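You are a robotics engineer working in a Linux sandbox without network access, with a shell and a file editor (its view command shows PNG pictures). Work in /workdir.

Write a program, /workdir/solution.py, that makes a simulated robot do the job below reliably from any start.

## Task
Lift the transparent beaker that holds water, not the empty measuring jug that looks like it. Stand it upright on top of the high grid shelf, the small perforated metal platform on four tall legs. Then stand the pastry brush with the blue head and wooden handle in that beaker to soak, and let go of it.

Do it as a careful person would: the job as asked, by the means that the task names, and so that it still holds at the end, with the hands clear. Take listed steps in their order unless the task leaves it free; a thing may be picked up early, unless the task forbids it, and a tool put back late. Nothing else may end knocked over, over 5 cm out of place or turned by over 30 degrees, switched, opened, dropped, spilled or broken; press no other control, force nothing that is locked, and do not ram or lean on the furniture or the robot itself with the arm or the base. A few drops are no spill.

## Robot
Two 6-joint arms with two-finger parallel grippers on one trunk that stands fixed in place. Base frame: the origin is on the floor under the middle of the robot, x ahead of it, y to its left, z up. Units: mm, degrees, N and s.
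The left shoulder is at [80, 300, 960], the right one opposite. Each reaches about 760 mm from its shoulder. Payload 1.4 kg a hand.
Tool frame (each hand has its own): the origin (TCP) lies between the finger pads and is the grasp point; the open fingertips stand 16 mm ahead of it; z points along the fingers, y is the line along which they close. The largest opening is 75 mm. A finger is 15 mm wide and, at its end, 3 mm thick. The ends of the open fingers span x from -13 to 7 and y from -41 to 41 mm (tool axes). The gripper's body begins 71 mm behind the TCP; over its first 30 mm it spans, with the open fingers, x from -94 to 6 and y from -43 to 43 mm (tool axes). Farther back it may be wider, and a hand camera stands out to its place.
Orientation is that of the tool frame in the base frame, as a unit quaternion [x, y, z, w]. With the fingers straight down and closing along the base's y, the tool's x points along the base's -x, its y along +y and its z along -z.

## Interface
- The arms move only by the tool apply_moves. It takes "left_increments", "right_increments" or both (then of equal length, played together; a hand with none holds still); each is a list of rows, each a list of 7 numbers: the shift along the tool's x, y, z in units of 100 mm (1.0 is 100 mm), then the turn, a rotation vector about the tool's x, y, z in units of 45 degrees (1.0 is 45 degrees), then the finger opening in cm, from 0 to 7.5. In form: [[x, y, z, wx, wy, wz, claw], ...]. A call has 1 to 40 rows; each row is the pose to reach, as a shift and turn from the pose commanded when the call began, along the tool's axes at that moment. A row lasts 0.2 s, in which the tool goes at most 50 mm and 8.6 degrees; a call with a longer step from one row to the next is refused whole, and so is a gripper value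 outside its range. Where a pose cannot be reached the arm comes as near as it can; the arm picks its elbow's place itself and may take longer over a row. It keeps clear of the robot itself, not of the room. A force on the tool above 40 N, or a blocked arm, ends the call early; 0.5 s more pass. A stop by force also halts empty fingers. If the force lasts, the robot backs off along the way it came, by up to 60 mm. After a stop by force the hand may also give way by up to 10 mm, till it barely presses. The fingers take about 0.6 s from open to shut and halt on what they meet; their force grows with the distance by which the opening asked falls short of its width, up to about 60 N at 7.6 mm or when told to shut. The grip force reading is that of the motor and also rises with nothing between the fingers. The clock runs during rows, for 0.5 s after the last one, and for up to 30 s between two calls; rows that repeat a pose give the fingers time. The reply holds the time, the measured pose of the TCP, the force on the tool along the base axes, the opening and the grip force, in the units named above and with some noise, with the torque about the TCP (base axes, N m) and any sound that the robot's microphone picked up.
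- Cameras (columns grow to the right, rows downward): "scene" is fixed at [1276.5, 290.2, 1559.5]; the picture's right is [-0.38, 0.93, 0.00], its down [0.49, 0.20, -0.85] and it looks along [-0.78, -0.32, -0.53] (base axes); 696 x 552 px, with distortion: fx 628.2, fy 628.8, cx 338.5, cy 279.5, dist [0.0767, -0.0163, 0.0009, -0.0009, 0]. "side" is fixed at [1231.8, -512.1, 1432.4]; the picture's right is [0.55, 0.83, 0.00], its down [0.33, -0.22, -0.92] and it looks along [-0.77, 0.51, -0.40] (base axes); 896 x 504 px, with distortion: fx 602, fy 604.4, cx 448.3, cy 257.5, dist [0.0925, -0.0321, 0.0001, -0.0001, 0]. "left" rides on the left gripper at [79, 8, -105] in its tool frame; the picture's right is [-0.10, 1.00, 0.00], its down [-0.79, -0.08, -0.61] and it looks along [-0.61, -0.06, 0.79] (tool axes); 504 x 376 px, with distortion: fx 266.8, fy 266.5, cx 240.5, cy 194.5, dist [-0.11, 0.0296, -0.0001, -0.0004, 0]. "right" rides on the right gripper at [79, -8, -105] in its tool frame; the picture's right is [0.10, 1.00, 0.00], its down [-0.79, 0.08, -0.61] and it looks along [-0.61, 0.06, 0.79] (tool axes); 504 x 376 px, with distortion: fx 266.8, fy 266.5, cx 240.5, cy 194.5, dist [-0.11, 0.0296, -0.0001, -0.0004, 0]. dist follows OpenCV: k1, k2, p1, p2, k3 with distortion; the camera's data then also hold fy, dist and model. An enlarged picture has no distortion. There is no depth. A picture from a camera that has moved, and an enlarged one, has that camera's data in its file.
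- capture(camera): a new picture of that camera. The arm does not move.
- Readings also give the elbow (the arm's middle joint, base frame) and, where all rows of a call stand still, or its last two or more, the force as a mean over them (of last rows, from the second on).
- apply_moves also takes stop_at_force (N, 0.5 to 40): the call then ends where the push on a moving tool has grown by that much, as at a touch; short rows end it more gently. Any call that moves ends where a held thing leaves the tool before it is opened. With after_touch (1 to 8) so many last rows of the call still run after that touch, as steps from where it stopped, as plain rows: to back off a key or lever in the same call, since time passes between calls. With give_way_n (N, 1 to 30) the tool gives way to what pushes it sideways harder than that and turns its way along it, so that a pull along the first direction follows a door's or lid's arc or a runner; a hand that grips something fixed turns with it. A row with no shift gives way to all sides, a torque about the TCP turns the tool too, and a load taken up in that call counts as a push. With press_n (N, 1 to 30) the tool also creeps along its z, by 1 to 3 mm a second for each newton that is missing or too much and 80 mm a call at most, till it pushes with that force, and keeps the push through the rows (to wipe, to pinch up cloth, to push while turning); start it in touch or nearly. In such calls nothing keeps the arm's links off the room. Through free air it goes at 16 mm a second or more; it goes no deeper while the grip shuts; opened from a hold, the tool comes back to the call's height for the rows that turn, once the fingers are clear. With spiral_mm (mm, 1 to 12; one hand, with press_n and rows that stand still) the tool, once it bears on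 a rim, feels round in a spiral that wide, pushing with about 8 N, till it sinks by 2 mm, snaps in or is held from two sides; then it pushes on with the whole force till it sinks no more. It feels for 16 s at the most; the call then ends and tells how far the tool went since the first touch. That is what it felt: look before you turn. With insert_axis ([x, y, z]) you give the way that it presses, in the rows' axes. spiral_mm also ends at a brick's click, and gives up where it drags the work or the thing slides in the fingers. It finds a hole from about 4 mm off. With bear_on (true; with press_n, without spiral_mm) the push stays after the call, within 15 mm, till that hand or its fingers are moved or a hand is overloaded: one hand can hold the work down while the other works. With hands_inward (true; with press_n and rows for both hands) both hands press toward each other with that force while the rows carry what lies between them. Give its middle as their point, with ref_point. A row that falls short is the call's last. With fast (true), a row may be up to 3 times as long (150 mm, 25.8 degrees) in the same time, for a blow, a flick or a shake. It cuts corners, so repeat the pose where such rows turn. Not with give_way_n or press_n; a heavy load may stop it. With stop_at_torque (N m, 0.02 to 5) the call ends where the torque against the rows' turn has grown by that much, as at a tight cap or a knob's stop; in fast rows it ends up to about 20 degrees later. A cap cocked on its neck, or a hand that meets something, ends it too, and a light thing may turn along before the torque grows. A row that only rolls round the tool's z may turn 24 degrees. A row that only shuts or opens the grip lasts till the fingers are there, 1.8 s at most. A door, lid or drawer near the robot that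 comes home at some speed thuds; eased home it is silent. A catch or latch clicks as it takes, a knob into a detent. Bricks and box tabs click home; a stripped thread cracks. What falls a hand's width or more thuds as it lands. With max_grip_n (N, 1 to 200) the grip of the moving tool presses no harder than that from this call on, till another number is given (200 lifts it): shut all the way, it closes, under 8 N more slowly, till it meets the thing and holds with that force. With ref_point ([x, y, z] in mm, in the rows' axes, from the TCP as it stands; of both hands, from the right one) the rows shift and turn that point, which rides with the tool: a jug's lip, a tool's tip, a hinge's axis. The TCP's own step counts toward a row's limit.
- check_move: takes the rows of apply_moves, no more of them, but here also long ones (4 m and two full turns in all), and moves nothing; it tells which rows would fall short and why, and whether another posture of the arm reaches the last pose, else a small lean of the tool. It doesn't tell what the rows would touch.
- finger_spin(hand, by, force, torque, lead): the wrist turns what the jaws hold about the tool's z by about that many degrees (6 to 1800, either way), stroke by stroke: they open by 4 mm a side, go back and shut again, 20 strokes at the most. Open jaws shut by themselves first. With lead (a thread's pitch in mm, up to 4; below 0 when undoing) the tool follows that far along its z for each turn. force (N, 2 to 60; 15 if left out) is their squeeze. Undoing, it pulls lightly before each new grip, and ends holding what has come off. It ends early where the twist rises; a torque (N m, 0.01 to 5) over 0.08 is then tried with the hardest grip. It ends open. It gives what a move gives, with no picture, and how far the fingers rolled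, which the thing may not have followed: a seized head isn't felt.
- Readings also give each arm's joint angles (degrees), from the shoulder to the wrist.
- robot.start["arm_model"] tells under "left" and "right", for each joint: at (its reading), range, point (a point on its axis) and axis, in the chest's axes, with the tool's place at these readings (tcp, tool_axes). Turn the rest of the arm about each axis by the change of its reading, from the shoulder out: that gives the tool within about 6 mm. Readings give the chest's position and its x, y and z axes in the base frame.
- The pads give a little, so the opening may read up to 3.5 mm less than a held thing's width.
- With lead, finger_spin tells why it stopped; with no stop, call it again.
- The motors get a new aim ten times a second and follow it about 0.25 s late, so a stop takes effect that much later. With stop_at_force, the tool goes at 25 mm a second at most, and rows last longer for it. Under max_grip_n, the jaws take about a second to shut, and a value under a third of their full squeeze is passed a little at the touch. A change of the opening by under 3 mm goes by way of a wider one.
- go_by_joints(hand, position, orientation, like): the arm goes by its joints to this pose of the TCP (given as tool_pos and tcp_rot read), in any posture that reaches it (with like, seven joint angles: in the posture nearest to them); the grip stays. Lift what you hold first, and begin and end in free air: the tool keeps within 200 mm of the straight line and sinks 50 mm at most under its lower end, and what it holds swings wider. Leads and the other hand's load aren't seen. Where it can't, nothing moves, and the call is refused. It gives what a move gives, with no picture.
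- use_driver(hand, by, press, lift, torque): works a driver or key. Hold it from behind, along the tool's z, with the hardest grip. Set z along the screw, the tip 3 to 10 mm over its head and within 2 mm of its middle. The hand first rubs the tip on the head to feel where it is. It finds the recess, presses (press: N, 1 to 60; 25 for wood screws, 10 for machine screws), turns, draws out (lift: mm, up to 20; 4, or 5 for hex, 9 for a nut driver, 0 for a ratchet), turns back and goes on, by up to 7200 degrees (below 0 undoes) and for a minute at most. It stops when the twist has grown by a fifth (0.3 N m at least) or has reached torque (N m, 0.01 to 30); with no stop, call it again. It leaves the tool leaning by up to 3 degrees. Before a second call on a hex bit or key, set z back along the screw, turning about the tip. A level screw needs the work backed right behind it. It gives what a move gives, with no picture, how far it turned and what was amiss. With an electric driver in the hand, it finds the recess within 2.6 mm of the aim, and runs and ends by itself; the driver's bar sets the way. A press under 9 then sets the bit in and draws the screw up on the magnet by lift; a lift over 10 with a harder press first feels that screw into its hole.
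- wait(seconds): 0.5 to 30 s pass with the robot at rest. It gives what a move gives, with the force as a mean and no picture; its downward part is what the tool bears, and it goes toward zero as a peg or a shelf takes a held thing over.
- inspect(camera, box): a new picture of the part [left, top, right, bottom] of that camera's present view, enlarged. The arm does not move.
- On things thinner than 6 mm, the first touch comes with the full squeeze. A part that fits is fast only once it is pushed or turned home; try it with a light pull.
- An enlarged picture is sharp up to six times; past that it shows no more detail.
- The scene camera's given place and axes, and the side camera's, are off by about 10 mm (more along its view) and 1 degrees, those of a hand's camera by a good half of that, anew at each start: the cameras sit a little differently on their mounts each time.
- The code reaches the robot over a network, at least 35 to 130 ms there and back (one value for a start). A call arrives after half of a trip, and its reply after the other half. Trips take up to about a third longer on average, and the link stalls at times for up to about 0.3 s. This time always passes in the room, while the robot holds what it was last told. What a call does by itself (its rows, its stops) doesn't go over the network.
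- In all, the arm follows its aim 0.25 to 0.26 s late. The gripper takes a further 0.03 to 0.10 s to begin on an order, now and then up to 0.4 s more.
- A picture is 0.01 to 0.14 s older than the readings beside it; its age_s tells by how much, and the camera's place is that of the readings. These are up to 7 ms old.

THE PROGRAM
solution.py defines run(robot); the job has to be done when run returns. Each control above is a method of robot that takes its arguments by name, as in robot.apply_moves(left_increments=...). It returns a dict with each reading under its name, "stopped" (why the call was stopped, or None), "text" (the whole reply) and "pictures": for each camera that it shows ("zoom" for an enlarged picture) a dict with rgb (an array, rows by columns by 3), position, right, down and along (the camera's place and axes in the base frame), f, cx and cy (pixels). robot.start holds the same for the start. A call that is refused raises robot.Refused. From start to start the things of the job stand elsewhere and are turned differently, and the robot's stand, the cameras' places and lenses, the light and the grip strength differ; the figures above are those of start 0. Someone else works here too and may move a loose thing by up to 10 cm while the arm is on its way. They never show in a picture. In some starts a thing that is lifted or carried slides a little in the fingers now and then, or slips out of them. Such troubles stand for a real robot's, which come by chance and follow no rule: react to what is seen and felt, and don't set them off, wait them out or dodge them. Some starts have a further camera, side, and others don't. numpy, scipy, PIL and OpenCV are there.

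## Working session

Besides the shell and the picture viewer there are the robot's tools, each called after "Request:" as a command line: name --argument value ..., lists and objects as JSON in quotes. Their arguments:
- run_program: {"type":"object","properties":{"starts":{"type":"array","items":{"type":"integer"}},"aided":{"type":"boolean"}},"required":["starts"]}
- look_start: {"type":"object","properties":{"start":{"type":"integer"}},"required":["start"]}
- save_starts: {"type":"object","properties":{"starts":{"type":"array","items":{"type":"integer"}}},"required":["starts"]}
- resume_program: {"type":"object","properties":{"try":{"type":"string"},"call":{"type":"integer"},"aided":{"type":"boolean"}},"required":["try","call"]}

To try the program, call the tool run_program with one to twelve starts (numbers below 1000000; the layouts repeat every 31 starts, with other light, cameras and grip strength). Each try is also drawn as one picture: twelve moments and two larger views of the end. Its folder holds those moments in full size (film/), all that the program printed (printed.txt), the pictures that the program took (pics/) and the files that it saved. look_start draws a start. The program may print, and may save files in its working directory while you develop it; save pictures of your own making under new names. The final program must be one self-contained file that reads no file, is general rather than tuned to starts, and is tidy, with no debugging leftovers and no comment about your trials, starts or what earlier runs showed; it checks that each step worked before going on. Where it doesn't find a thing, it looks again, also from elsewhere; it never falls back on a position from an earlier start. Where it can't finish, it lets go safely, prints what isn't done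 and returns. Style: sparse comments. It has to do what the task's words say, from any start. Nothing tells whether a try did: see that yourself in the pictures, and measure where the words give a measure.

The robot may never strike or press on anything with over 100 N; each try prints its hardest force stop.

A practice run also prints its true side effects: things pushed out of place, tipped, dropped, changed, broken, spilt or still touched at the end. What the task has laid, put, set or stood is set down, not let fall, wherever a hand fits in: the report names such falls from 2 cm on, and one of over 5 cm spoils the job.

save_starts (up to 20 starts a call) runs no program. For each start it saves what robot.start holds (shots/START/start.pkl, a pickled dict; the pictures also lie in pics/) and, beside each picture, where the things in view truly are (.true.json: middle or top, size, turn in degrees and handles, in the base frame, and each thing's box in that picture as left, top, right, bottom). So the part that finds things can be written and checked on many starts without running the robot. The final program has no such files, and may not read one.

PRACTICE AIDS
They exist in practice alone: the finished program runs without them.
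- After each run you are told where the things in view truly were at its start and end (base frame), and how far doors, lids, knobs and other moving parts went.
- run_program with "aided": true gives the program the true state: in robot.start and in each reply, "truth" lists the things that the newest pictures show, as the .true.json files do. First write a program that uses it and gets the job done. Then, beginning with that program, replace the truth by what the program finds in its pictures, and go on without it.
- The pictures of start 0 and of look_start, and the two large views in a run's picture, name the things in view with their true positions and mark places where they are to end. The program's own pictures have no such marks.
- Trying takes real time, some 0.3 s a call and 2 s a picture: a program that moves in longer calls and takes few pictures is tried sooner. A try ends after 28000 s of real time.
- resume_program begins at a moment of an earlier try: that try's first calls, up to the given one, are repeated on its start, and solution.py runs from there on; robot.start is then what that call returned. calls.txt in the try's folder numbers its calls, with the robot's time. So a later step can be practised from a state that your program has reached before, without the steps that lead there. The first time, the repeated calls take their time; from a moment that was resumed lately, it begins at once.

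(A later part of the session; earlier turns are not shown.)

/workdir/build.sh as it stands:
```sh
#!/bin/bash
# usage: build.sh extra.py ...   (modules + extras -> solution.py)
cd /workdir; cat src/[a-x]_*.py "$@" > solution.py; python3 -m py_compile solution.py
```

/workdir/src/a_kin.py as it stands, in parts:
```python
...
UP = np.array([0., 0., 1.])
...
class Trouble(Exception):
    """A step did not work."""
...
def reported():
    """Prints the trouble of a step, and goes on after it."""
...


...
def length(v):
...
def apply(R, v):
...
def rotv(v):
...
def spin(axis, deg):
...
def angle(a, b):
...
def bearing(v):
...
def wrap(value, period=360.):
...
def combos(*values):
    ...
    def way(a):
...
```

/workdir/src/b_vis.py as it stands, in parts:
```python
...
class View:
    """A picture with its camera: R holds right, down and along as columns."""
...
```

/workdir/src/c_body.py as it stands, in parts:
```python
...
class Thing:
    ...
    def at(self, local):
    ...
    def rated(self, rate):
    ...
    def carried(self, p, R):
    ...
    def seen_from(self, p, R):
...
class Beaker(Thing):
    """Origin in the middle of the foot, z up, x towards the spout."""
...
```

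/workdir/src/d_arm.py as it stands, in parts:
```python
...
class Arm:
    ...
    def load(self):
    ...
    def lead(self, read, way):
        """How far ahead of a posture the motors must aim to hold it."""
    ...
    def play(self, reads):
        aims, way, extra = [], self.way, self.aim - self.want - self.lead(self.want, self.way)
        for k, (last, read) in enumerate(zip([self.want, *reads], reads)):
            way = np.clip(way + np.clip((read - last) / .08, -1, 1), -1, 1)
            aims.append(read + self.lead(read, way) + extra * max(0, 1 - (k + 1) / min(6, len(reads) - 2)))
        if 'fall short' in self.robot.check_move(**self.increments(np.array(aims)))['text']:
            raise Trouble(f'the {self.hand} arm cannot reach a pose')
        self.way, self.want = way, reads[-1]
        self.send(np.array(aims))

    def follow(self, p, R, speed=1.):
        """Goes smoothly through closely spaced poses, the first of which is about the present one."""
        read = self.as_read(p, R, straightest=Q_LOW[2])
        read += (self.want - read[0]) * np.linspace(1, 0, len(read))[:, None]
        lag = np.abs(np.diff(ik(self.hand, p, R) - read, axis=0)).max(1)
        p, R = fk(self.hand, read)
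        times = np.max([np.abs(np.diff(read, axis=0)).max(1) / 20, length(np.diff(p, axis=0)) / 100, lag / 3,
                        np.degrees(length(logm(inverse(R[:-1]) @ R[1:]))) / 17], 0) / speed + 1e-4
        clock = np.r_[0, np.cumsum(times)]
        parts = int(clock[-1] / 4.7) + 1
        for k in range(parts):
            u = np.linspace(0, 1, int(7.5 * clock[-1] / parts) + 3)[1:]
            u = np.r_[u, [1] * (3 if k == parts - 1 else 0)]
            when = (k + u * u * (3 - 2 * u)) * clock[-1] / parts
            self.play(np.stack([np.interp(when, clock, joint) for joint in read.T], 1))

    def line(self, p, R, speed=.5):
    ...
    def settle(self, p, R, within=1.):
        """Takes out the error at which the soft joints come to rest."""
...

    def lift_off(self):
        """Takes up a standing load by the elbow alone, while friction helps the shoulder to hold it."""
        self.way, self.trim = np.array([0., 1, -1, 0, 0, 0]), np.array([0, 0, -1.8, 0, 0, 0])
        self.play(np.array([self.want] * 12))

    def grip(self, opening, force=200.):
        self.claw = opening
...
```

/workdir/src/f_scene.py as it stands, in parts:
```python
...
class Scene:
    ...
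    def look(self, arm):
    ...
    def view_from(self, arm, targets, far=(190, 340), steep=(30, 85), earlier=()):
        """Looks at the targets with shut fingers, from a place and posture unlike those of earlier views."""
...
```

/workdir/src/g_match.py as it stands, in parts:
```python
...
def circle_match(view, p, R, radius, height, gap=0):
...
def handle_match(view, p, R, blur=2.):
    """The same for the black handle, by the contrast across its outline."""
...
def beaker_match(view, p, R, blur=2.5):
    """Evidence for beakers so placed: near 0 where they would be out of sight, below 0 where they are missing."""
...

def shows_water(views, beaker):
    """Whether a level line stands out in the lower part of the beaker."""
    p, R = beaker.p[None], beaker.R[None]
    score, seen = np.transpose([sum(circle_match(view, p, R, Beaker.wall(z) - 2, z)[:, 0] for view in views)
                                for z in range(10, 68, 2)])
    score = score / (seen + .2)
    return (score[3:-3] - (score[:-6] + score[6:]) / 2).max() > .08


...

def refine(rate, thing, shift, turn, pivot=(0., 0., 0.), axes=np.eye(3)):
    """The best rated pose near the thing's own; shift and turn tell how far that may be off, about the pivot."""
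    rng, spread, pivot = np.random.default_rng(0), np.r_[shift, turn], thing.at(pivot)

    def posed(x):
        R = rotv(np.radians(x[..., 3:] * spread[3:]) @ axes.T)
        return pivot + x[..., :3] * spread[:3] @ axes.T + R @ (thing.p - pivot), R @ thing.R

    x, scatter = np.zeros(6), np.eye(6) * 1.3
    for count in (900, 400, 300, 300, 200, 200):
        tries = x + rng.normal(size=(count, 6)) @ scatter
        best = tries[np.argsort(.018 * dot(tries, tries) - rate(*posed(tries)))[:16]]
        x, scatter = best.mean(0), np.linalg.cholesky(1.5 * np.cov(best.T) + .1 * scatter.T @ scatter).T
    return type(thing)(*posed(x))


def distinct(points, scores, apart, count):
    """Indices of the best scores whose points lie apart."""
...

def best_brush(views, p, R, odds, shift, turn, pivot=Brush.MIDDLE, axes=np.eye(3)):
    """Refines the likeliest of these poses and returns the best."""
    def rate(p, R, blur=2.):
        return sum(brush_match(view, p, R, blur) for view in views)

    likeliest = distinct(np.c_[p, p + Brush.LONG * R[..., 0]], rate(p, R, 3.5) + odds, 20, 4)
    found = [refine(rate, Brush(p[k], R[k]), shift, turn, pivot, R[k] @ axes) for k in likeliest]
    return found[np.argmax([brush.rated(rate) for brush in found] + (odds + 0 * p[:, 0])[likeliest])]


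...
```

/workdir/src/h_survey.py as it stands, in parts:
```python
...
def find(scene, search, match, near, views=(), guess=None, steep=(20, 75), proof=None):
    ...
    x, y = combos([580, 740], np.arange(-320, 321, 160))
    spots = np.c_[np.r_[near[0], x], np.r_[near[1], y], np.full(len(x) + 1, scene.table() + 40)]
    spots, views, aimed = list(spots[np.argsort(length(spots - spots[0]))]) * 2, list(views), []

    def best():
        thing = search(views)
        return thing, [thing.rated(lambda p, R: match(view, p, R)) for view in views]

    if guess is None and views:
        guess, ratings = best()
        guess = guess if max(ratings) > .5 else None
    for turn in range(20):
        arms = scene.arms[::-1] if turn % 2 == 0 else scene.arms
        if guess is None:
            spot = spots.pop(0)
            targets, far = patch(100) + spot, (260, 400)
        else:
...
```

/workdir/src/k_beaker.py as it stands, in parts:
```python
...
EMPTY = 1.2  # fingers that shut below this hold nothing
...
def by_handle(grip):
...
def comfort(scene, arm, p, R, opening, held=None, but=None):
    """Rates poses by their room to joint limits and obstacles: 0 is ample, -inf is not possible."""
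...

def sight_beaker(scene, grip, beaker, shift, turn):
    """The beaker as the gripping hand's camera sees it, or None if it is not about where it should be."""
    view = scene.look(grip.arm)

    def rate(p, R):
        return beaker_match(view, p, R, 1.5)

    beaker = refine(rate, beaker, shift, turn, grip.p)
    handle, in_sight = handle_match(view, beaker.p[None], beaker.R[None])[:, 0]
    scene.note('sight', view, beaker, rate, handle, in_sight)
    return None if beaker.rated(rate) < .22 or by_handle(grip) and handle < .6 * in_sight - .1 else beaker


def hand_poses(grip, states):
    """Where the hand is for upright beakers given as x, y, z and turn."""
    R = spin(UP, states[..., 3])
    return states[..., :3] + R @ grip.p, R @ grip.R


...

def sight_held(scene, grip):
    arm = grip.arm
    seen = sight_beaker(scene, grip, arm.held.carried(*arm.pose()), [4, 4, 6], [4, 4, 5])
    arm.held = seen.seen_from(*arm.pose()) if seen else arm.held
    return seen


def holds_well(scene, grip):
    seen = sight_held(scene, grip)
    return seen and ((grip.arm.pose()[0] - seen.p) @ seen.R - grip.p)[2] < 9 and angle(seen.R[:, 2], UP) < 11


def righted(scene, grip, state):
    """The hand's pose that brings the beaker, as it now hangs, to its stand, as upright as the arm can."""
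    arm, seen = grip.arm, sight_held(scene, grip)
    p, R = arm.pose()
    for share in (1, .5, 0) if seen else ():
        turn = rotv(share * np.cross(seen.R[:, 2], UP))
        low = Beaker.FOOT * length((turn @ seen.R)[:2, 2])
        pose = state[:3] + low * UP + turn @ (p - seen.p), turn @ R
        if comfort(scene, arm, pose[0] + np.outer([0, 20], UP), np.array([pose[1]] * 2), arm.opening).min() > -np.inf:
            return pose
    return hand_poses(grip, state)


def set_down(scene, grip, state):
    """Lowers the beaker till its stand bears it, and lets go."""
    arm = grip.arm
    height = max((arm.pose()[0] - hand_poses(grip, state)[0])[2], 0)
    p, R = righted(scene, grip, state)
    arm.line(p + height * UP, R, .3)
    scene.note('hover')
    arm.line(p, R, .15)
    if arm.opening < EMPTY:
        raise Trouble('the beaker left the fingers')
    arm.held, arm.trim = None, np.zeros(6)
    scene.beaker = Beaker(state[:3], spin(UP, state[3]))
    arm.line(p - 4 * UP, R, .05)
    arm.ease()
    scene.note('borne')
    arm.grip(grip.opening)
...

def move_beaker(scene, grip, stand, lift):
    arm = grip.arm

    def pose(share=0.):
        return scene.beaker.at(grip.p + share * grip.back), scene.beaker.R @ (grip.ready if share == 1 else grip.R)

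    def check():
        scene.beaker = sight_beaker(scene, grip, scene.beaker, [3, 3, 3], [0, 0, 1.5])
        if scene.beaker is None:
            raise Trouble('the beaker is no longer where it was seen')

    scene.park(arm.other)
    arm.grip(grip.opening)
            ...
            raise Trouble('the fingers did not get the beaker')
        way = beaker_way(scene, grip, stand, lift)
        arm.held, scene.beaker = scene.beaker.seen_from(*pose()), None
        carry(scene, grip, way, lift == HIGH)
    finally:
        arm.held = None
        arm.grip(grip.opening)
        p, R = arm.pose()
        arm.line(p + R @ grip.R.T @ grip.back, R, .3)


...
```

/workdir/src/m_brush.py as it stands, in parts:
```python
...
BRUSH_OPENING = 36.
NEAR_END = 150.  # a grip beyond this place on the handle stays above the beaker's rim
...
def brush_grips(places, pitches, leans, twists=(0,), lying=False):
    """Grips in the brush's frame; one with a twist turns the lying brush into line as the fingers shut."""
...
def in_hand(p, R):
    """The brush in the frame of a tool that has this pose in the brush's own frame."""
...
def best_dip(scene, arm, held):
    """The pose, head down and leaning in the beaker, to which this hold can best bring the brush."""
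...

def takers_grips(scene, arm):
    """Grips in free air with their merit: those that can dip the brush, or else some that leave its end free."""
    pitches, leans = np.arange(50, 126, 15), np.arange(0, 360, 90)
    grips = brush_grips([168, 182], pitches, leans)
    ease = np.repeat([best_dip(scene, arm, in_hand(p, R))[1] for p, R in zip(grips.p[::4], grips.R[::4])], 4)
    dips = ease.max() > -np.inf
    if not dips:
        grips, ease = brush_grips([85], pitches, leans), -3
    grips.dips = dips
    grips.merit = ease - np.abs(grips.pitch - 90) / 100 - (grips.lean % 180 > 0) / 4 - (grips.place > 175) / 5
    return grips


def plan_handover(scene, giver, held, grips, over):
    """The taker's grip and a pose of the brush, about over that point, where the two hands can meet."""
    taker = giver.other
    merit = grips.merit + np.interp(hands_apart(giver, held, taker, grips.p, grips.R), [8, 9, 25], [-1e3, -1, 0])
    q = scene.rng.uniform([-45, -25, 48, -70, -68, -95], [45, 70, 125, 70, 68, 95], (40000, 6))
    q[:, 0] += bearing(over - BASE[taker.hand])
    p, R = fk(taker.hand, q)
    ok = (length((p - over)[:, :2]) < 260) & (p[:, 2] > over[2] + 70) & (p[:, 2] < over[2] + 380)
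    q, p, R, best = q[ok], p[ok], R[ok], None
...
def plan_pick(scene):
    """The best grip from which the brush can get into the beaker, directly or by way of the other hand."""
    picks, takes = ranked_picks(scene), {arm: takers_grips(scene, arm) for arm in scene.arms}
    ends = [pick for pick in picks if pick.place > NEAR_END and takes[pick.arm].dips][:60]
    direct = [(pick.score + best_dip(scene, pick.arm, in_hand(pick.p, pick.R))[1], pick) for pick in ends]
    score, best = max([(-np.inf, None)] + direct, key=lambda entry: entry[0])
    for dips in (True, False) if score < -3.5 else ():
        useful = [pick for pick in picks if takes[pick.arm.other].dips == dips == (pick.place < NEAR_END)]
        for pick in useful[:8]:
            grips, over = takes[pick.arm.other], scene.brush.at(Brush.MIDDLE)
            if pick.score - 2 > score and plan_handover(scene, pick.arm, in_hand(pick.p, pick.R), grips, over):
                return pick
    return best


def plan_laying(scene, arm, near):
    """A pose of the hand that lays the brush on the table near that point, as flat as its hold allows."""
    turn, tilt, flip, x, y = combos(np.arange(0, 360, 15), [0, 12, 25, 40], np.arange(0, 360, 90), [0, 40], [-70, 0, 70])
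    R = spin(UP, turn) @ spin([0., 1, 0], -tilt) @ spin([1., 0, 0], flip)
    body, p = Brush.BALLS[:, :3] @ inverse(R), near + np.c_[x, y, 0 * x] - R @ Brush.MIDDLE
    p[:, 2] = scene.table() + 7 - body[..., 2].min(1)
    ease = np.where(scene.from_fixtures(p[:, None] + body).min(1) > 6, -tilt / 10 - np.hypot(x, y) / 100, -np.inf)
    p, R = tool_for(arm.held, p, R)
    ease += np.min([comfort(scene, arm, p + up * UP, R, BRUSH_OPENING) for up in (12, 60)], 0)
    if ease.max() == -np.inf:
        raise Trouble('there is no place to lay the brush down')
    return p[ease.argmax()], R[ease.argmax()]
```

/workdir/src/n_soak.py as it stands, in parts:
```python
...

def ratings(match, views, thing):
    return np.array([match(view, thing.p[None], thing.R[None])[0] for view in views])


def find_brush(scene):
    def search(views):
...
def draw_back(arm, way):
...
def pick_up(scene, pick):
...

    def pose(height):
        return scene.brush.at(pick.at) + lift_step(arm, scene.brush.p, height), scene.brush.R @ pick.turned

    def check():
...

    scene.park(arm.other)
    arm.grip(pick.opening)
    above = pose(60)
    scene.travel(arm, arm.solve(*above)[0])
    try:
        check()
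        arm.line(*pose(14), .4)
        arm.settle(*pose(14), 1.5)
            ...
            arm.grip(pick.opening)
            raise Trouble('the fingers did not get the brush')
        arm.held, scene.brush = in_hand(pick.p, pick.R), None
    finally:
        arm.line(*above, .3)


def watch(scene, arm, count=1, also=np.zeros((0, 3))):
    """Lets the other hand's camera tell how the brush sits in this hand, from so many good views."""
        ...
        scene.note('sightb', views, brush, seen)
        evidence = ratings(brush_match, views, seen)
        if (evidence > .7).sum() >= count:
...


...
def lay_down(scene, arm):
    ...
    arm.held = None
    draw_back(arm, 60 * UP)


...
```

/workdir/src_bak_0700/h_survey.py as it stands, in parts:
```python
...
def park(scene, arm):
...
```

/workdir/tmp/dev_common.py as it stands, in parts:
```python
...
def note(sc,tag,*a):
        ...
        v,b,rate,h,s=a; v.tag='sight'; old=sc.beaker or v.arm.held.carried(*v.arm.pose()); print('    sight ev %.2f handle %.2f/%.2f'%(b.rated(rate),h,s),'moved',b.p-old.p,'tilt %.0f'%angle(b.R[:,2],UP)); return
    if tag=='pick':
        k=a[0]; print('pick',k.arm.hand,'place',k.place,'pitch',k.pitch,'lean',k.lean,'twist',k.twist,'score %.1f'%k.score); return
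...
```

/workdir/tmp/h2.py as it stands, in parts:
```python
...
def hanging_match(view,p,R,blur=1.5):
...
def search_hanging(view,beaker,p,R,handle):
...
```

```bash
cd /workdir && cp -r src src_bak_1130 && ./build.sh tmp/dev_common.py tmp/test_all.py && cat fake.py | head -40 && time python tmp/h2.py h | cut -c1-150
```

```text
"""Kinematic stand-in for offline planning checks."""
import sys,time,glob,pickle,copy; sys.path.insert(0,'/workdir')
from dev import *
from summ import truth
exec(''.join(open(f).read() for f in sorted(glob.glob('/workdir/src/[a-x]_*.py'))))
GIVE=GIVE*0; DRAG=DRAG*0
np.set_printoptions(suppress=True,linewidth=220,precision=1)
class Fake:
    class Refused(Exception): pass
    def __init__(s,n):
        s.start=pickle.load(open(f'/workdir/shots/{n}/start.pkl','rb')); s.t=0; s.calls=0
        s.P={h:(np.array(s.start[h+'_tool_pos']),Rotation.from_quat(s.start[h+'_tcp_rot']).as_matrix()) for h in HANDS}; s.o={h:75. for h in HANDS}
    def reply(s):
        r={'stopped':None,'text':''}
        for h in HANDS: r.update({h+'_tool_pos':s.P[h][0],h+'_tcp_rot':Rotation.from_matrix(s.P[h][1]).as_quat(),h+'_opening':s.o[h],h+'_force':np.zeros(3)})
        return r
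    def apply_moves(s,**k):
        for h in HANDS:
            if h+'_increments' in k:
                r=np.array(k[h+'_increments']); assert len(r)<=40; d=np.diff(np.r_[np.zeros((1,6)),r[:,:6]],axis=0)
                assert length(d[:,:3]).max()<.5 and length(d[:,3:]).max()*45<8.6,(length(d[:,:3]).max(),length(d[:,3:]).max()*45)
                p,R=s.P[h]; s.P[h]=p+R@r[-1,:3]*100,R@rotv(r[-1,3:6]*np.pi/4); s.o[h]=r[-1,6]*10; s.t+=.2*len(r)+.5; s.calls+=1
        return s.reply()
    def check_move(s,**k): return {'text':''}
    def wait(s,seconds): s.t+=seconds; return s.reply()
def true_things(T):
    b=T['transparent beaker']; c=np.array(b['centre'])+13*heading(b['yaw']); c[2]=b['foot_top_z'][0]
    r=T['pastry brush']; e=heading(r['yaw'])
    return Beaker(c,spin(UP,b['yaw'])),Brush(np.array(r['centre'])+103*e-.5*UP,spin(UP,r['yaw']+180))
def staged(n,cls=None):
    sc=(cls or Scene)(Fake(n)); T=truth(n)
    sc.shelf=Thing(T['high grid shelf']['top'],np.eye(3)); sc.plate=np.array([36.5,100,-999.]),np.array([300,295,-168.])
    sc.beaker,sc.brush=true_things(T)
    for a in sc.arms:
        a.known=True; a.follow(*fk(a.hand,np.linspace(a.joints(),[0,-5,80,70,0,0],30)))
    return sc
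02816 #11 op 17.5 turn0 56 | new 0.88 t2 turn 50 at [-94.  -7.  80.] | old 0.84 t2
02816 #16 op 17.8 turn0 9 | new 0.82 t2 turn 8 at [-86.  -0.  69.] | old 0.81 t2
02816 #17 op 17.8 turn0 9 | new 0.77 t1 turn 7 at [-86.   0.  69.] | old 0.76 t2
02818 #36 op 17.5 turn0 -61 | new 0.98 t2 turn -61 at [-89.   2.  70.] | old 0.96 t2
02818 #37 op 17.5 turn0 -61 | new 0.91 t6 turn -61 at [-90.   2.  68.] | old 0.90 t6
02820 #23 op 17.4 turn0 56 | new 1.05 t2 turn 56 at [-88.  -4.  67.] | old 1.00 t1
02820 #24 op 17.4 turn0 56 | new 1.03 t1 turn 57 at [-88.  -3.  68.] | old 1.02 t1
02821 #11 op 18.3 turn0 31 | new 0.81 t1 turn 22 at [-86.   2.  67.] | old 0.79 t1
02821 #16 op 17.8 turn0 1 | new 0.84 t2 turn 1 at [-87.  -0.  69.] | old 0.84 t2
02821 #17 op 17.8 turn0 1 | new 0.74 t1 turn 2 at [-88.  -1.  69.] | old 0.74 t1
02825 #23 op 20.5 turn0 72 | new 0.78 t4 turn 64 at [-87.  -1.  86.] | old 0.75 t4
02825 #24 op 20.5 turn0 72 | new 0.79 t4 turn 62 at [-86.   2.  86.] | old 0.70 t5
02825 #29 op 20.1 turn0 81 | new 0.85 t19 turn 65 at [-86.   1.  83.] | old 0.39 t3
02825 #30 op 20.2 turn0 81 | new 0.87 t19 turn 64 at [-85.   4.  83.] | old 0.45 t3
02825 #35 op 19.5 turn0 0 | new 0.85 t24 turn -0 at [-80.  -0.  83.] | old -0.12 t3
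02825 #36 op 19.5 turn0 0 | new 0.80 t23 turn -0 at [-81.  -0.  83.] | old 0.04 t3
02825 #41 op 20.5 turn0 -1 | new 0.82 t20 turn -0 at [-83.   0.  86.] | old 0.05 t3
02825 #42 op 20.5 turn0 -1 | new 0.86 t20 turn -0 at [-83.   0.  86.] | old 0.05 t3
0289 #17 op 17.6 turn0 103 | new 0.42 t0 turn 143 at [-86.  -0.  70.] | old 0.28 t2
0289 #18 op 17.6 turn0 103 | new 0.27 t4 turn 108 at [-86.  -2.  70.] | old 0.21 t2
03016 #11 op 17.0 turn0 56 | new 0.85 t4 turn 51 at [-89.  -3.  66.] | old 0.82 t4
03016 #16 op 18.2 turn0 8 | new 0.78 t2 turn 8 at [-85.  -0.  69.] | old 0.79 t3
03016 #17 op 17.8 turn0 8 | new 0.73 t3 turn 5 at [-86.   1.  70.] | old 0.72 t3
0302 #21 op 17.4 turn0 -53 | new 0.84 t1 turn -53 at [-88.   2.  68.] | old 0.84 t1
0302 #22 op 17.3 turn0 -53 | new 0.75 t3 turn -53 at [-89.   2.  67.] | old 0.77 t3
03021 #11 op 18.3 turn0 32 | new 0.68 t1 turn 22 at [-88.   1.  67.] | old 0.70 t1
03023 #15 op 17.3 turn0 38 | new 0.75 t2 turn 37 at [-91.  -3.  69.] | old 0.75 t2
03023 #16 op 17.3 turn0 38 | new 0.89 t2 turn 37 at [-90.  -2.  69.] | old 0.90 t2
03025 #22 op 17.5 turn0 53 | new 1.01 t2 turn 51 at [-86.   1.  64.] | old 1.01 t3
03025 #23 op 17.5 turn0 53 | new 0.91 t4 turn 52 at [-86.  -0.  66.] | old 0.86 t4
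03026 #22 op 17.8 turn0 23 | new 0.80 t20 turn 12 at [-86.  -0.  81.] | old 0.05 t2
03026 #23 op 17.8 turn0 23 | new 0.79 t19 turn 12 at [-86.  -0.  81.] | old -0.12 t3
03026 #28 op 17.5 turn0 82 | new 0.51 t4 turn 62 at [-87.  -1.  68.] | old 0.53 t5
03026 #29 op 17.4 turn0 82 | new 0.26 t3 turn 90 at [-85.  -2.  67.] | old 0.21 t3
03029 #22 op 17.5 turn0 -61 | new 0.97 t2 turn -60 at [-89.   0.  67.] | old 0.97 t2
03029 #23 op 17.5 turn0 -61 | new 1.20 t5 turn -60 at [-89.   0.  67.] | old 1.20 t5
03030 #42 op 19.0 turn0 -2 | new 0.86 t16 turn 1 at [-86.  -0.  80.] | old 0.20 t4
03030 #43 op 17.1 turn0 -2 | new 1.25 t20 turn -5 at [-86.  -0.  76.] | old -0.06 t4
03233 #15 op 17.4 turn0 -64 | new 0.83 t2 turn -58 at [-86.  -3.  68.] | old 0.73 t2
03233 #16 op 17.3 turn0 -64 | new 0.84 t3 turn -60 at [-87.   1.  67.] | old 0.84 t2
03247 #11 op 17.1 turn0 46 | new 0.59 t13 turn 24 at [-90.  -2.  79.] | old -0.28 t4
03247 #16 op 17.8 turn0 2 | new 0.70 t2 turn 1 at [-86.  -1.  69.] | old 0.70 t2
03247 #17 op 17.8 turn0 2 | new 0.66 t1 turn 1 at [-86.  -1.  69.] | old 0.67 t2
03249 #18 op 17.7 turn0 -61 | new 0.96 t2 turn -60 at [-88.  -0.  70.] | old 0.93 t2
03249 #19 op 17.7 turn0 -61 | new 0.84 t3 turn -61 at [-88.   1.  69.] | old 0.85 t2
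03252 #10 op 19.5 turn0 33 | new 0.82 t0 turn 23 at [-84.   1.  70.] | old 0.78 t1
03252 #15 op 17.9 turn0 2 | new 0.98 t2 turn 1 at [-86.  -1.  70.] | old 0.92 t2
03252 #16 op 17.9 turn0 2 | new 0.93 t2 turn 1 at [-86.  -1.  70.] | old 0.93 t2
04033 #15 op 17.1 turn0 -54 | new 0.90 t3 turn -56 at [-90.   5.  70.] | old 0.85 t2
04033 #16 op 17.1 turn0 -54 | new 0.73 t3 turn -54 at [-88.   1.  69.] | old 0.73 t3
04061 #32 op 18.1 turn0 1 | new 0.78 t1 turn -0 at [-86.   0.  70.] | old 0.78 t1
04061 #33 op 18.1 turn0 1 | new 0.70 t3 turn -0 at [-85.  -0.  70.] | old 0.67 t3
04464 #25 op 18.2 turn0 -47 | new 0.82 t9 turn -22 at [-84.  -2.  69.] | old 0.34 t4
04464 #30 op 19.0 turn0 -30 | new 0.61 t1 turn -22 at [-86.  -1.  67.] | old 0.56 t2
04464 #31 op 16.0 turn0 -30 | new 0.64 t25 turn -11 at [-81.  -1.  71.] | old -0.12 t4
04480 #20 op 17.5 turn0 -31 | new 0.70 t1 turn -23 at [-89.  -0.  69.] | old 0.71 t1
04480 #21 op 17.9 turn0 -31 | new 0.56 t1 turn -23 at [-91.   0.  67.] | old 0.52 t2
04483 #10 op 18.7 turn0 83 | new 0.56 t7 turn 57 at [-86.  -1.  69.] | old 0.45 t8
04483 #15 op 17.9 turn0 -1 | new 0.72 t2 turn 0 at [-88.   0.  70.] | old 0.72 t2
04483 #16 op 17.5 turn0 -1 | new 0.79 t3 turn 0 at [-86.   0.  70.] | old 0.79 t3
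04488 #17 op 17.9 turn0 39 | new 0.69 t7 turn 21 at [-90.  -2.  71.] | old 0.11 t5
04488 #22 op 18.7 turn0 24 | new 0.74 t5 turn 14 at [-86.   1.  70.] | old 0.63 t4
04488 #23 op 18.6 turn0 24 | new 0.76 t5 turn 13 at [-86.   0.  70.] | old 0.74 t5
04488 #28 op 17.9 turn0 1 | new 0.73 t1 turn -1 at [-87.  -1.  70.] | old 0.74 t1
04488 #29 op 17.9 turn0 1 | new 0.55 t1 turn 1 at [-88.  -1.  70.] | old 0.57 t1
04491 #21 op 17.5 turn0 -54 | new 0.82 t0 turn -51 at [-89.   2.  68.] | old 0.84 t0
04491 #22 op 17.5 turn0 -54 | new 0.76 t4 turn -50 at [-87.  -1.  65.] | old 0.76 t4
04492 #27 op 17.5 turn0 -56 | new 0.93 t2 turn -55 at [-89.   2.  67.] | old 0.84 t2
04492 #28 op 17.5 turn0 -56 | new 0.75 t2 turn -56 at [-89.   3.  67.] | old 0.78 t2
15 0.8108911514282227
real	0m56.634s
user	0m50.049s
sys	0m6.796s
```

```bash
cd /workdir && python - <<'E'
import re
def sub(path, old, new):
    s=open(path).read(); assert s.count(old)==1,(path,old,s.count(old)); open(path,'w').write(s.replace(old,new))

# --- arm
sub('src/d_arm.py','''        if 'fall short' in self.robot''','''        if isinstance(self.held, Beaker):
            # An aim that ends far above the hand counts as a blocked arm, so at rest friction bears part of the load.
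            aims += [aims[-1]] * 2 + [reads[-1] + self.lead(reads[-1], np.maximum(way, [-1, .8, .8, .8, -1, -1]))] * 2
        if 'fall short' in self.robot''')
sub('src/d_arm.py','int(clock[-1] / 4.7)','int(clock[-1] / 4.2)')
sub('src/d_arm.py','''    def lift_off(self):
        """Takes up a standing load by the elbow alone, while friction helps the shoulder to hold it."""
        self.way, self.trim = np.array([0., 1, -1, 0, 0, 0]), np.array([0, 0, -1.8, 0, 0, 0])
        self.play(np.array([self.want] * 12))

''','')

# --- matching
sub('src/g_match.py','''def shows_water(''','''def hanging_match(view, p, R, blur=1.5):
    """The same for a lifted beaker, whose foot shows too."""
    score, seen = circle_match(view, p, R, 41.5, 1.5)
    return beaker_match(view, p, R, blur) + .6 * (score - .25 * seen)


def shows_water(''')
sub('src/g_match.py','''def refine(rate''','''def ratings(match, views, thing):
    return np.array([match(view, thing.p[None], thing.R[None])[0] for view in views])


def refine(rate''')
sub('src/n_soak.py','''def ratings(match, views, thing):
    return np.array([match(view, thing.p[None], thing.R[None])[0] for view in views])


''','')
sub('src/g_match.py','''def best_brush(''','''def search_hanging(views, beaker, p, R, round_grip):
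    """The beaker in a hand that has this pose; it may have slid down and, about a round grip, swung and turned."""
    def rate(p, R, blur=1.5):
        return sum(hanging_match(view, p, R, blur) for view in views)

    angles = (np.arange(-12, 49, 3), np.arange(-42, 43, 3)) if round_grip else ([0], [0])
    swing, turn, slide = combos(*angles, np.arange(0, 21, 5))
    sinking = R[:, 1] * np.sign(np.cross(UP, beaker.at(Beaker.MIDDLE) - p) @ R[:, 1])
    turned = spin(sinking, swing) @ spin(beaker.R[:, 2], turn)
    feet, turned = p + apply(turned, beaker.p - p - np.outer(slide, beaker.R[:, 2])), turned @ beaker.R
    odds = -np.abs(swing) / 250 - np.abs(turn) / 400 - slide / 200
    likeliest = [odds.argmax()] + distinct(np.c_[swing, turn, slide], rate(feet, turned, 3.5) + odds, 9, 7)
    found = [refine(rate, Beaker(feet[k], turned[k]), [4, 4, 5], [3.5, 3.5, 4], (p - beaker.p) @ beaker.R)
             for k in likeliest]
    return found[np.argmax([beaker.rated(rate) for beaker in found] + odds[likeliest])]


def best_brush(''')
sub('src/h_survey.py','''        return thing, [thing.rated(lambda p, R: match(view, p, R)) for view in views]''','''        return thing, ratings(match, views, thing)''')
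s=open('src/h_survey.py').read()
a=s.index('    if guess is None and views:')
s=s[:a]+s[a:].replace('ratings','evidence')
open('src/h_survey.py','w').write(s)

# --- beaker
s=open('src/k_beaker.py').read()
a,b=s.index('def sight_beaker('),s.index('def hand_poses(')
s=s[:a]+'''def sight_beaker(scene, grip):
    """The standing beaker as the camera of the hand that goes for it sees it."""
    view = scene.look(grip.arm)

    def rate(p, R):
        return beaker_match(view, p, R, 1.5)

    seen = refine(rate, scene.beaker, [3, 3, 3], [0, 0, 1.5], grip.p)
    handle, in_sight = handle_match(view, seen.p[None], seen.R[None])[:, 0]
    scene.note('sight', view, seen, rate, handle, in_sight)
    scene.beaker = seen
    if seen.rated(rate) < .22 or by_handle(grip) and handle < .6 * in_sight - .1:
        scene.beaker = None
        raise Trouble('the beaker is no longer where it was seen')


'''+s[b:]
a,b=s.index('def sight_held('),s.index('def move_beaker(')
s=s[:a]+'''def sight_held(scene, grip):
    """The beaker as it now hangs, or None; where the hand's own camera leaves doubt, the other one helps."""
    arm, views = grip.arm, [scene.look(grip.arm)]
    expected = arm.held.carried(*arm.pose())
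    for more in (True, True, False) if by_handle(grip) else (False,):
        seen = search_hanging(views, expected, *arm.pose(), by_handle(grip))
        sure = ratings(hanging_match, views, seen).max() > (.5 if by_handle(grip) else .25)
        scene.note('hang', views, expected, seen)
        if sure or not more:
            break
        view = scene.view_from(arm.other, expected.at(Beaker.MARKS), (240, 400), (10, 60), views[1:])
        views += [view] if view else []
    with reported():
        scene.park(arm.other)
    if not sure:
        return None
    arm.held = seen.seen_from(*arm.pose())
    return seen


def holds_well(scene, grip):
    seen = sight_held(scene, grip)
    return seen and ((grip.arm.pose()[0] - seen.p) @ seen.R - grip.p)[2] < 9 and angle(seen.R[:, 2], UP) < 11


def righted(scene, grip, state):
    """The hand's pose that brings the beaker, as it now hangs, to its stand, as upright as the arm can."""
    arm, seen = grip.arm, sight_held(scene, grip)
    if seen is None:
        return hand_poses(grip, state)
    share, yaw = combos(np.linspace(0, 1, 6), np.arange(-30, 31, 5))
    turn = spin(UP, yaw) @ rotv(np.outer(share, np.cross(seen.R[:, 2], UP)))
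    low, (p, R) = Beaker.FOOT * length((turn @ seen.R)[:, :2, 2]), arm.pose()
    p, R = state[:3] + np.outer(low, UP) + turn @ (p - seen.p), turn @ R
    ease = np.min([comfort(scene, arm, p + up * UP, R, arm.opening) for up in (0, 20)], 0) - low / 2 - np.abs(yaw) / 10
    return (p[ease.argmax()], R[ease.argmax()]) if ease.max() > -np.inf else hand_poses(grip, state)


def set_down(scene, grip, state):
    """Lowers the beaker till its stand bears it, and lets go."""
    arm = grip.arm
    height = max((arm.pose()[0] - hand_poses(grip, state)[0])[2], 0)
    p, R = righted(scene, grip, state)
    with reported():
        arm.line(p + height * UP, R, .3)
    scene.note('hover')
    for pose in (p, R), (p, R), hand_poses(grip, state):
        if arm.opening < EMPTY:
            raise Trouble('the beaker left the fingers')
        with reported():
            arm.line(*pose, .15)
            break
    p, R = pose
    scene.beaker = Beaker(state[:3], spin(UP, bearing(R @ arm.held.R[:, 0])))
    arm.held, arm.trim = None, np.zeros(6)
    arm.line(p - 4 * UP, R, .05)
    arm.ease()
    scene.note('borne')
    arm.grip(grip.opening)


def carry(scene, grip, way, high):
    """Takes the gripped beaker along the way in short legs; if the hold fails early on the way up, it goes back."""
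    arm, opening = grip.arm, grip.arm.opening
    play = 1. if by_handle(grip) else max(.4 * opening, 1.5)
    legs = [np.linspace(a, b, int(length(b - a) / 70) + 2)[1:] for a, b in zip(way[1:-2], way[2:-1])]
    states, passed = np.concatenate([way[:2]] + legs), 0
    try:
        for passed, (a, b) in enumerate(zip(states, states[1:])):
            scene.been_high |= b[2] > scene.shelf.p[2]
            arm.follow(*hand_poses(grip, np.linspace(a, b, 30)), .5 if passed else .2)
            if not passed:
                arm.settle(*hand_poses(grip, b), 4.)
                scene.note('raised')
            slid = abs(arm.opening - opening) > play
            if high and (slid or not (passed or holds_well(scene, grip))):
                if passed < len(states) / 2:
                    raise Trouble('the beaker is not held well')
                states[passed + 2:, 2] = np.maximum(states[passed + 2:, 2], way[-2, 2] + 20)  # it may hang lower now
        arm.settle(*hand_poses(grip, states[-1]), 3.)
    except Trouble:
        if arm.opening >= EMPTY:
            for state in states[1:passed + 1][::-1]:
                with reported():
                    arm.line(*hand_poses(grip, state), .4)
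            set_down(scene, grip, way[0])
        raise
    set_down(scene, grip, way[-1])


'''+s[b:]
open('src/k_beaker.py','w').write(s)
sub('src/k_beaker.py','''    def check():
        scene.beaker = sight_beaker(scene, grip, scene.beaker, [3, 3, 3], [0, 0, 1.5])
        if scene.beaker is None:
            raise Trouble('the beaker is no longer where it was seen')

''','')
s=open('src/k_beaker.py').read(); assert s.count('check()')==2
open('src/k_beaker.py','w').write(s.replace('check()','sight_beaker(scene, grip)'))
sub('src/k_beaker.py','arm.line(p + R @ grip.R.T @ grip.back, R, .3)','arm.line(p + spin(UP, bearing(R[:, 1]) - bearing(grip.R[:, 1])) @ grip.back, R, .3)')

# --- brush
s=open('src/m_brush.py').read()
a,b=s.index('def takers_grips('),s.index('def plan_handover(')
s=s[:a]+'''def takers_grips(scene, arm):
    """Grips in free air with their merit: near the end to dip the brush, or in the middle to pass it back."""
    grips = brush_grips([85, 168, 182], np.arange(50, 126, 15), np.arange(0, 360, 90))
    ends = grips.place > NEAR_END
    ease = np.repeat([best_dip(scene, arm, in_hand(grips.p[k], grips.R[k]))[1] if ends[k] else -6
                      for k in range(0, len(ends), 4)], 4)
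    grips.dips = ease[ends].max() > -np.inf
    grips.merit = ease - np.abs(grips.pitch - 90) / 100 - (grips.lean % 180 > 0) / 4 - (grips.place > 175) / 5
    return grips


'''+s[b:]
open('src/m_brush.py','w').write(s)
sub('src/m_brush.py','''        for pick in useful[:8]:''','''        useful.sort(key=lambda pick: -pick.score - 1.5 * takes[pick.arm.other].merit.max())
        for pick in useful[:8]:''')
sub('src/m_brush.py','''    ease += np.min([comfort(scene, arm, p + up * UP, R, BRUSH_OPENING) for up in (12, 60)], 0)
''','''    steps = 12 * UP, 60 * UP, 12 * UP - 50 * R[..., 2]
    ease += np.min([comfort(scene, arm, p + step, R, BRUSH_OPENING) for step in steps], 0) - 4 * np.abs(R[:, 2, 1])
''')
sub('src/n_soak.py','draw_back(arm, 60 * UP)','draw_back(arm, 12 * UP - 50 * R[:, 2])')
sub('src/n_soak.py','''            arm.grip(pick.opening)
            raise Trouble('the fingers did not get the brush')
        arm.held, scene.brush = in_hand(pick.p, pick.R), None
    finally:
''','''            raise Trouble('the fingers did not get the brush')
        arm.held, scene.brush = in_hand(pick.p, pick.R), None
    except Trouble:
        arm.grip(pick.opening)
        raise
    finally:
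''')
sub('tmp/dev_common.py','''    if tag=='pick':''','''    if tag=='hang':
        vs,old,b=a
        for v in vs: v.tag='hang'; v.T=dict(old=(old.p,old.R),seen=(b.p,b.R))
        print('    #%d hang'%(len(sc.views)-1),ratings(hanging_match,vs,b).round(2).tolist(),'moved',b.p-old.p,'tilt %.0f turn %.0f'%(angle(b.R[:,2],UP),wrap(bearing(b.R[:,0])-bearing(old.R[:,0]))),'at',((vs[0].arm.pose()[0]-b.p)@b.R).round()); return
    if tag=='pick':''')
E
./build.sh tmp/dev_common.py tmp/test_all.py && cat > tmp/h3.py <<'E'
import sys; sys.path.insert(0,'/workdir/tmp')
from data import *
for name,i,d,p,R in pickle.load(open('/workdir/tmp/held.pkl','rb')):
    v=View.__new__(View); vars(v).update(d); held=Beaker(p,R)
    handle=length(held.p@held.R*[1,1,0])>75
    if handle!=(sys.argv[1]=='h'): continue
    p,R=v.tool; exp=held.carried(p,R); t=time.time()
    b=search_hanging([v],exp,p,R,handle)
    print('%s#%d %.2f t%.0f d%.0f'%(name[:3]+'_'+name[9:],i,ratings(hanging_match,[v],b)[0],angle(b.R[:,2],UP),length(b.p-exp.p)),end=' | ',flush=True)
print(time.time()-t)
E
(python tmp/h3.py h > tmp/h3h.txt &) ; python tmp/h3.py r; sleep 20; cat tmp/h3h.txt
```

```text
028_1#13 0.81 t4 d15 | 028_1#18 0.85 t1 d5 | 028_1#19 1.06 t1 d5 | 028_18#23 0.84 t6 d11 | 028_18#31 0.41 t3 d9 | 028_20#12 0.74 t2 d7 | 028_20#17 1.21 t2 d8 | 028_25#16 0.79 t1 d4 | 028_8#10 0.58 t1 d6 | 028_8#11 0.70 t1 d5 | 028_9#10 0.90 t2 d5 | 030_23#10 0.74 t4 d8 | 030_25#11 0.44 t3 d8 | 030_25#16 0.72 t2 d8 | 030_26#15 0.72 t2 d3 | 030_29#12 0.74 t4 d8 | 030_30#12 1.04 t3 d12 | 030_30#26 0.63 t8 d16 | 030_30#31 0.55 t0 d6 | 030_30#37 0.72 t1 d12 | 032_33#10 0.62 t1 d7 | 032_49#13 0.64 t4 d9 | 032_57#11 0.39 t7 d10 | 032_61#12 0.69 t1 d8 | 040_33#10 0.72 t2 d6 | 040_39#13 0.68 t1 d7 | 040_39#19 0.69 t3 d5 | 040_39#30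 0.76 t1 d4 | 040_39#37 0.78 t2 d10 | 040_39#42 0.68 t1 d4 | 040_39#48 0.76 t2 d12 | 040_39#55 0.70 t4 d10 | 040_39#62 0.70 t5 d9 | 040_39#68 0.52 t0 d7 | 040_39#69 0.67 t1 d4 | 040_61#13 0.87 t4 d9 | 040_61#22 0.44 t3 d4 | 040_61#27 0.69 t2 d9 | 044_63#10 0.97 t1 d5 | 044_63#15 0.73 t2 d6 | 044_63#25 0.59 t1 d6 | 044_63#26 0.91 t8 d20 | 044_64#15 0.71 t1 d2 | 044_64#20 0.53 t0 d6 | 044_70#11 0.56 t4 d6 | 044_70#20 0.74 t1 d7 | 044_70#26 0.67 t1 d6 | 044_70#33 0.66 t4 d6 | 044_70#38 0.69 t1 d4 | 044_70#45 0.67 t1 d4 | 044_70#51 0.86 t4 d8 | 044_70#57 0.77 t5 d3 | 044_70#62 0.53 t3 d11 | 044_70#68 0.72 t3 d6 | 044_70#74 0.36 t4 d7 | 044_70#79 0.76 t4 d9 | 044_70#80 0.84 t4 d9 | 044_80#10 0.68 t6 d11 | 044_80#15 0.48 t2 d6 | 044_88#12 0.44 t2 d9 | 044_91#11 1.01 t2 d5 | 044_91#16 0.91 t0 d4 | 044_92#13 0.75 t2 d5 | 044_92#22 0.63 t4 d10 | 0.3436422348022461
028_16#11 0.90 t1 d22 | 028_16#16 0.82 t2 d3 | 028_16#17 0.77 t1 d2 | 028_18#36 0.98 t2 d3 | 028_18#37 0.91 t6 d6 | 028_20#23 1.03 t2 d2 | 028_20#24 1.02 t1 d3 | 028_21#11 0.79 t1 d12 | 028_21#16 0.83 t2 d2 | 028_21#17 0.74 t1 d1 | 028_25#23 0.78 t4 d18 | 028_25#24 0.77 t4 d18 | 028_25#29 0.84 t20 d22 | 028_25#30 0.85 t20 d22 | 028_25#35 0.85 t24 d61 | 028_25#36 0.76 t26 d59 | 028_25#41 0.83 t20 d55 | 028_25#42 0.86 t20 d55 | 028_9#17 0.41 t1 d59 | 028_9#18 0.36 t4 d62 | 030_16#11 0.86 t3 d8 | 030_16#16 0.80 t2 d5 | 030_16#17 0.72 t3 d9 | 030_2#21 0.85 t1 d1 | 030_2#22 0.75 t3 d1 | 030_21#11 0.70 t1 d14 | 030_23#15 0.76 t2 d6 | 030_23#16 0.89 t2 d5 | 030_25#22 1.02 t3 d4 | 030_25#23 0.91 t4 d4 | 030_26#22 0.82 t19 d51 | 030_26#23 0.77 t20 d50 | 030_26#28 0.50 t5 d12 | 030_26#29 0.38 t15 d32 | 030_29#22 1.00 t2 d1 | 030_29#23 1.20 t5 d5 | 030_30#42 0.89 t16 d45 | 030_30#43 1.25 t20 d46 | 032_33#15 0.79 t1 d6 | 032_33#16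 0.83 t3 d5 | 032_47#11 0.59 t13 d39 | 032_47#16 0.71 t2 d3 | 032_47#17 0.64 t1 d3 | 032_49#18 0.94 t2 d2 | 032_49#19 0.85 t2 d3 | 032_52#10 0.81 t0 d14 | 032_52#15 0.98 t2 d5 | 032_52#16 0.93 t2 d5 | 040_33#15 0.88 t2 d3 | 040_33#16 0.73 t3 d3 | 040_61#32 0.78 t1 d3 | 040_61#33 0.73 t4 d9 | 044_64#25 0.81 t9 d33 | 044_64#30 0.59 t1 d12 | 044_64#31 0.65 t26 d53 | 044_80#20 0.71 t1 d13 | 044_80#21 0.52 t1 d14 | 
```

```bash
cd /workdir && python - <<'E'
def sub(path, old, new):
    s=open(path).read(); assert s.count(old)==1,(path,old,s.count(old)); open(path,'w').write(s.replace(old,new))
sub('src/k_beaker.py','''    expected = arm.held.carried(*arm.pose())
    for more in (True, True, False) if by_handle(grip) else (False,):
''','''    for more in (True, True, False) if by_handle(grip) else (False,):
        expected = arm.held.carried(*arm.pose())
''')
E
cat > tmp/force2.py <<'E'

_ratings=ratings
def ratings(match,views,thing):
    out=_ratings(match,views,thing)
    if match is hanging_match and len(views)==1 and views[0].opening>12 and int(SC.robot.start['left_tool_pos'][0]*10)%3==0: return out*.3
    return out
E
./build.sh tmp/dev_common.py tmp/test_all.py tmp/force2.py && cat tmp/pl3.py | head -30 && timeout 500 python tmp/pl3.py 30 2 8 2>&1 | tail -20
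```

```text
import sys; sys.path.insert(0,'.')
from fake import *
import fake
def stage(n):
    sc=staged(n); plan=plan_shelving(sc,ranked_grips(sc))
    sc.beaker=plan.stand if plan.score>6.5 else Beaker(sc.shelf.p,spin(UP,60)); return sc
def cups(sc,pick):
    q=pick.arm.solve(sc.brush.at(pick.at),sc.brush.R@pick.turned)[0]; P,r=balls(pick.arm.hand,q,pick.opening)
    return min((from_post(P,sc.shelf.p+[x,y,0],42,895)-r).min() for x,y in ((195,362),(126,548),(180,548)))
def describe(sc):
    t=time.time(); pick=plan_pick(sc)
    if pick is None: print('NONE'); return
    held=in_hand(pick.p,pick.R); z=pick.R[:,2]
    print(pick.arm.hand,'at',pick.place,'phi %.0f lean %.0f twist %.0f score %.1f cup %.0f'%(angle(z,[1,0,0]),pick.lean,pick.twist,pick.score,cups(sc,pick)),end=' ')
    if pick.place>NEAR_END and best_dip(sc,pick.arm,held)[1]>-np.inf: print('DIRECT %.1f'%best_dip(sc,pick.arm,held)[1],end=' ')
    else:
        o=pick.arm.other; h=plan_handover(sc,pick.arm,held,takers_grips(sc,o),sc.brush.at(Brush.MIDDLE))
        d,e=best_dip(sc,o,in_hand(h.p,h.R))
        print('hand %.1f'%h.score,h.brush.at([100,0,0]),'take',round(h.p[0]),'phi %.0f'%angle(h.R[:,2],[1,0,0]),'dip %.1f'%e,end=' ')
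    print('t %.1f'%(time.time()-t))
if __name__=='__main__':
  for n in map(int,sys.argv[1:]) if sys.argv[1:] else range(31):
    sc=stage(n); print(n,sc.brush.at([103,0,0])[:2],round(bearing(sc.brush.R[:,0])),end=' '); describe(sc)
30 [520.  46.] -82 left at 122.0 phi 57 lean 0 twist 0 score 0.0 cup 189 hand -0.9 [ 572.4   84.3 1015.9] take 179 phi 95 dip -0.0 t 2.2
2 [620. 103.] 76 left at 122.0 phi 48 lean 0 twist -45 score -3.6 cup 129 hand -0.4 [ 616.8   76.3 1044.9] take 165 phi 95 dip -0.0 t 1.3
8 [592.  96.] 94 left at 122.0 phi 126 lean 0 twist 15 score -0.4 cup 155 hand -0.6 [ 608.   120.4 1026.3] take 164 phi 80 dip -0.1 t 1.1
```

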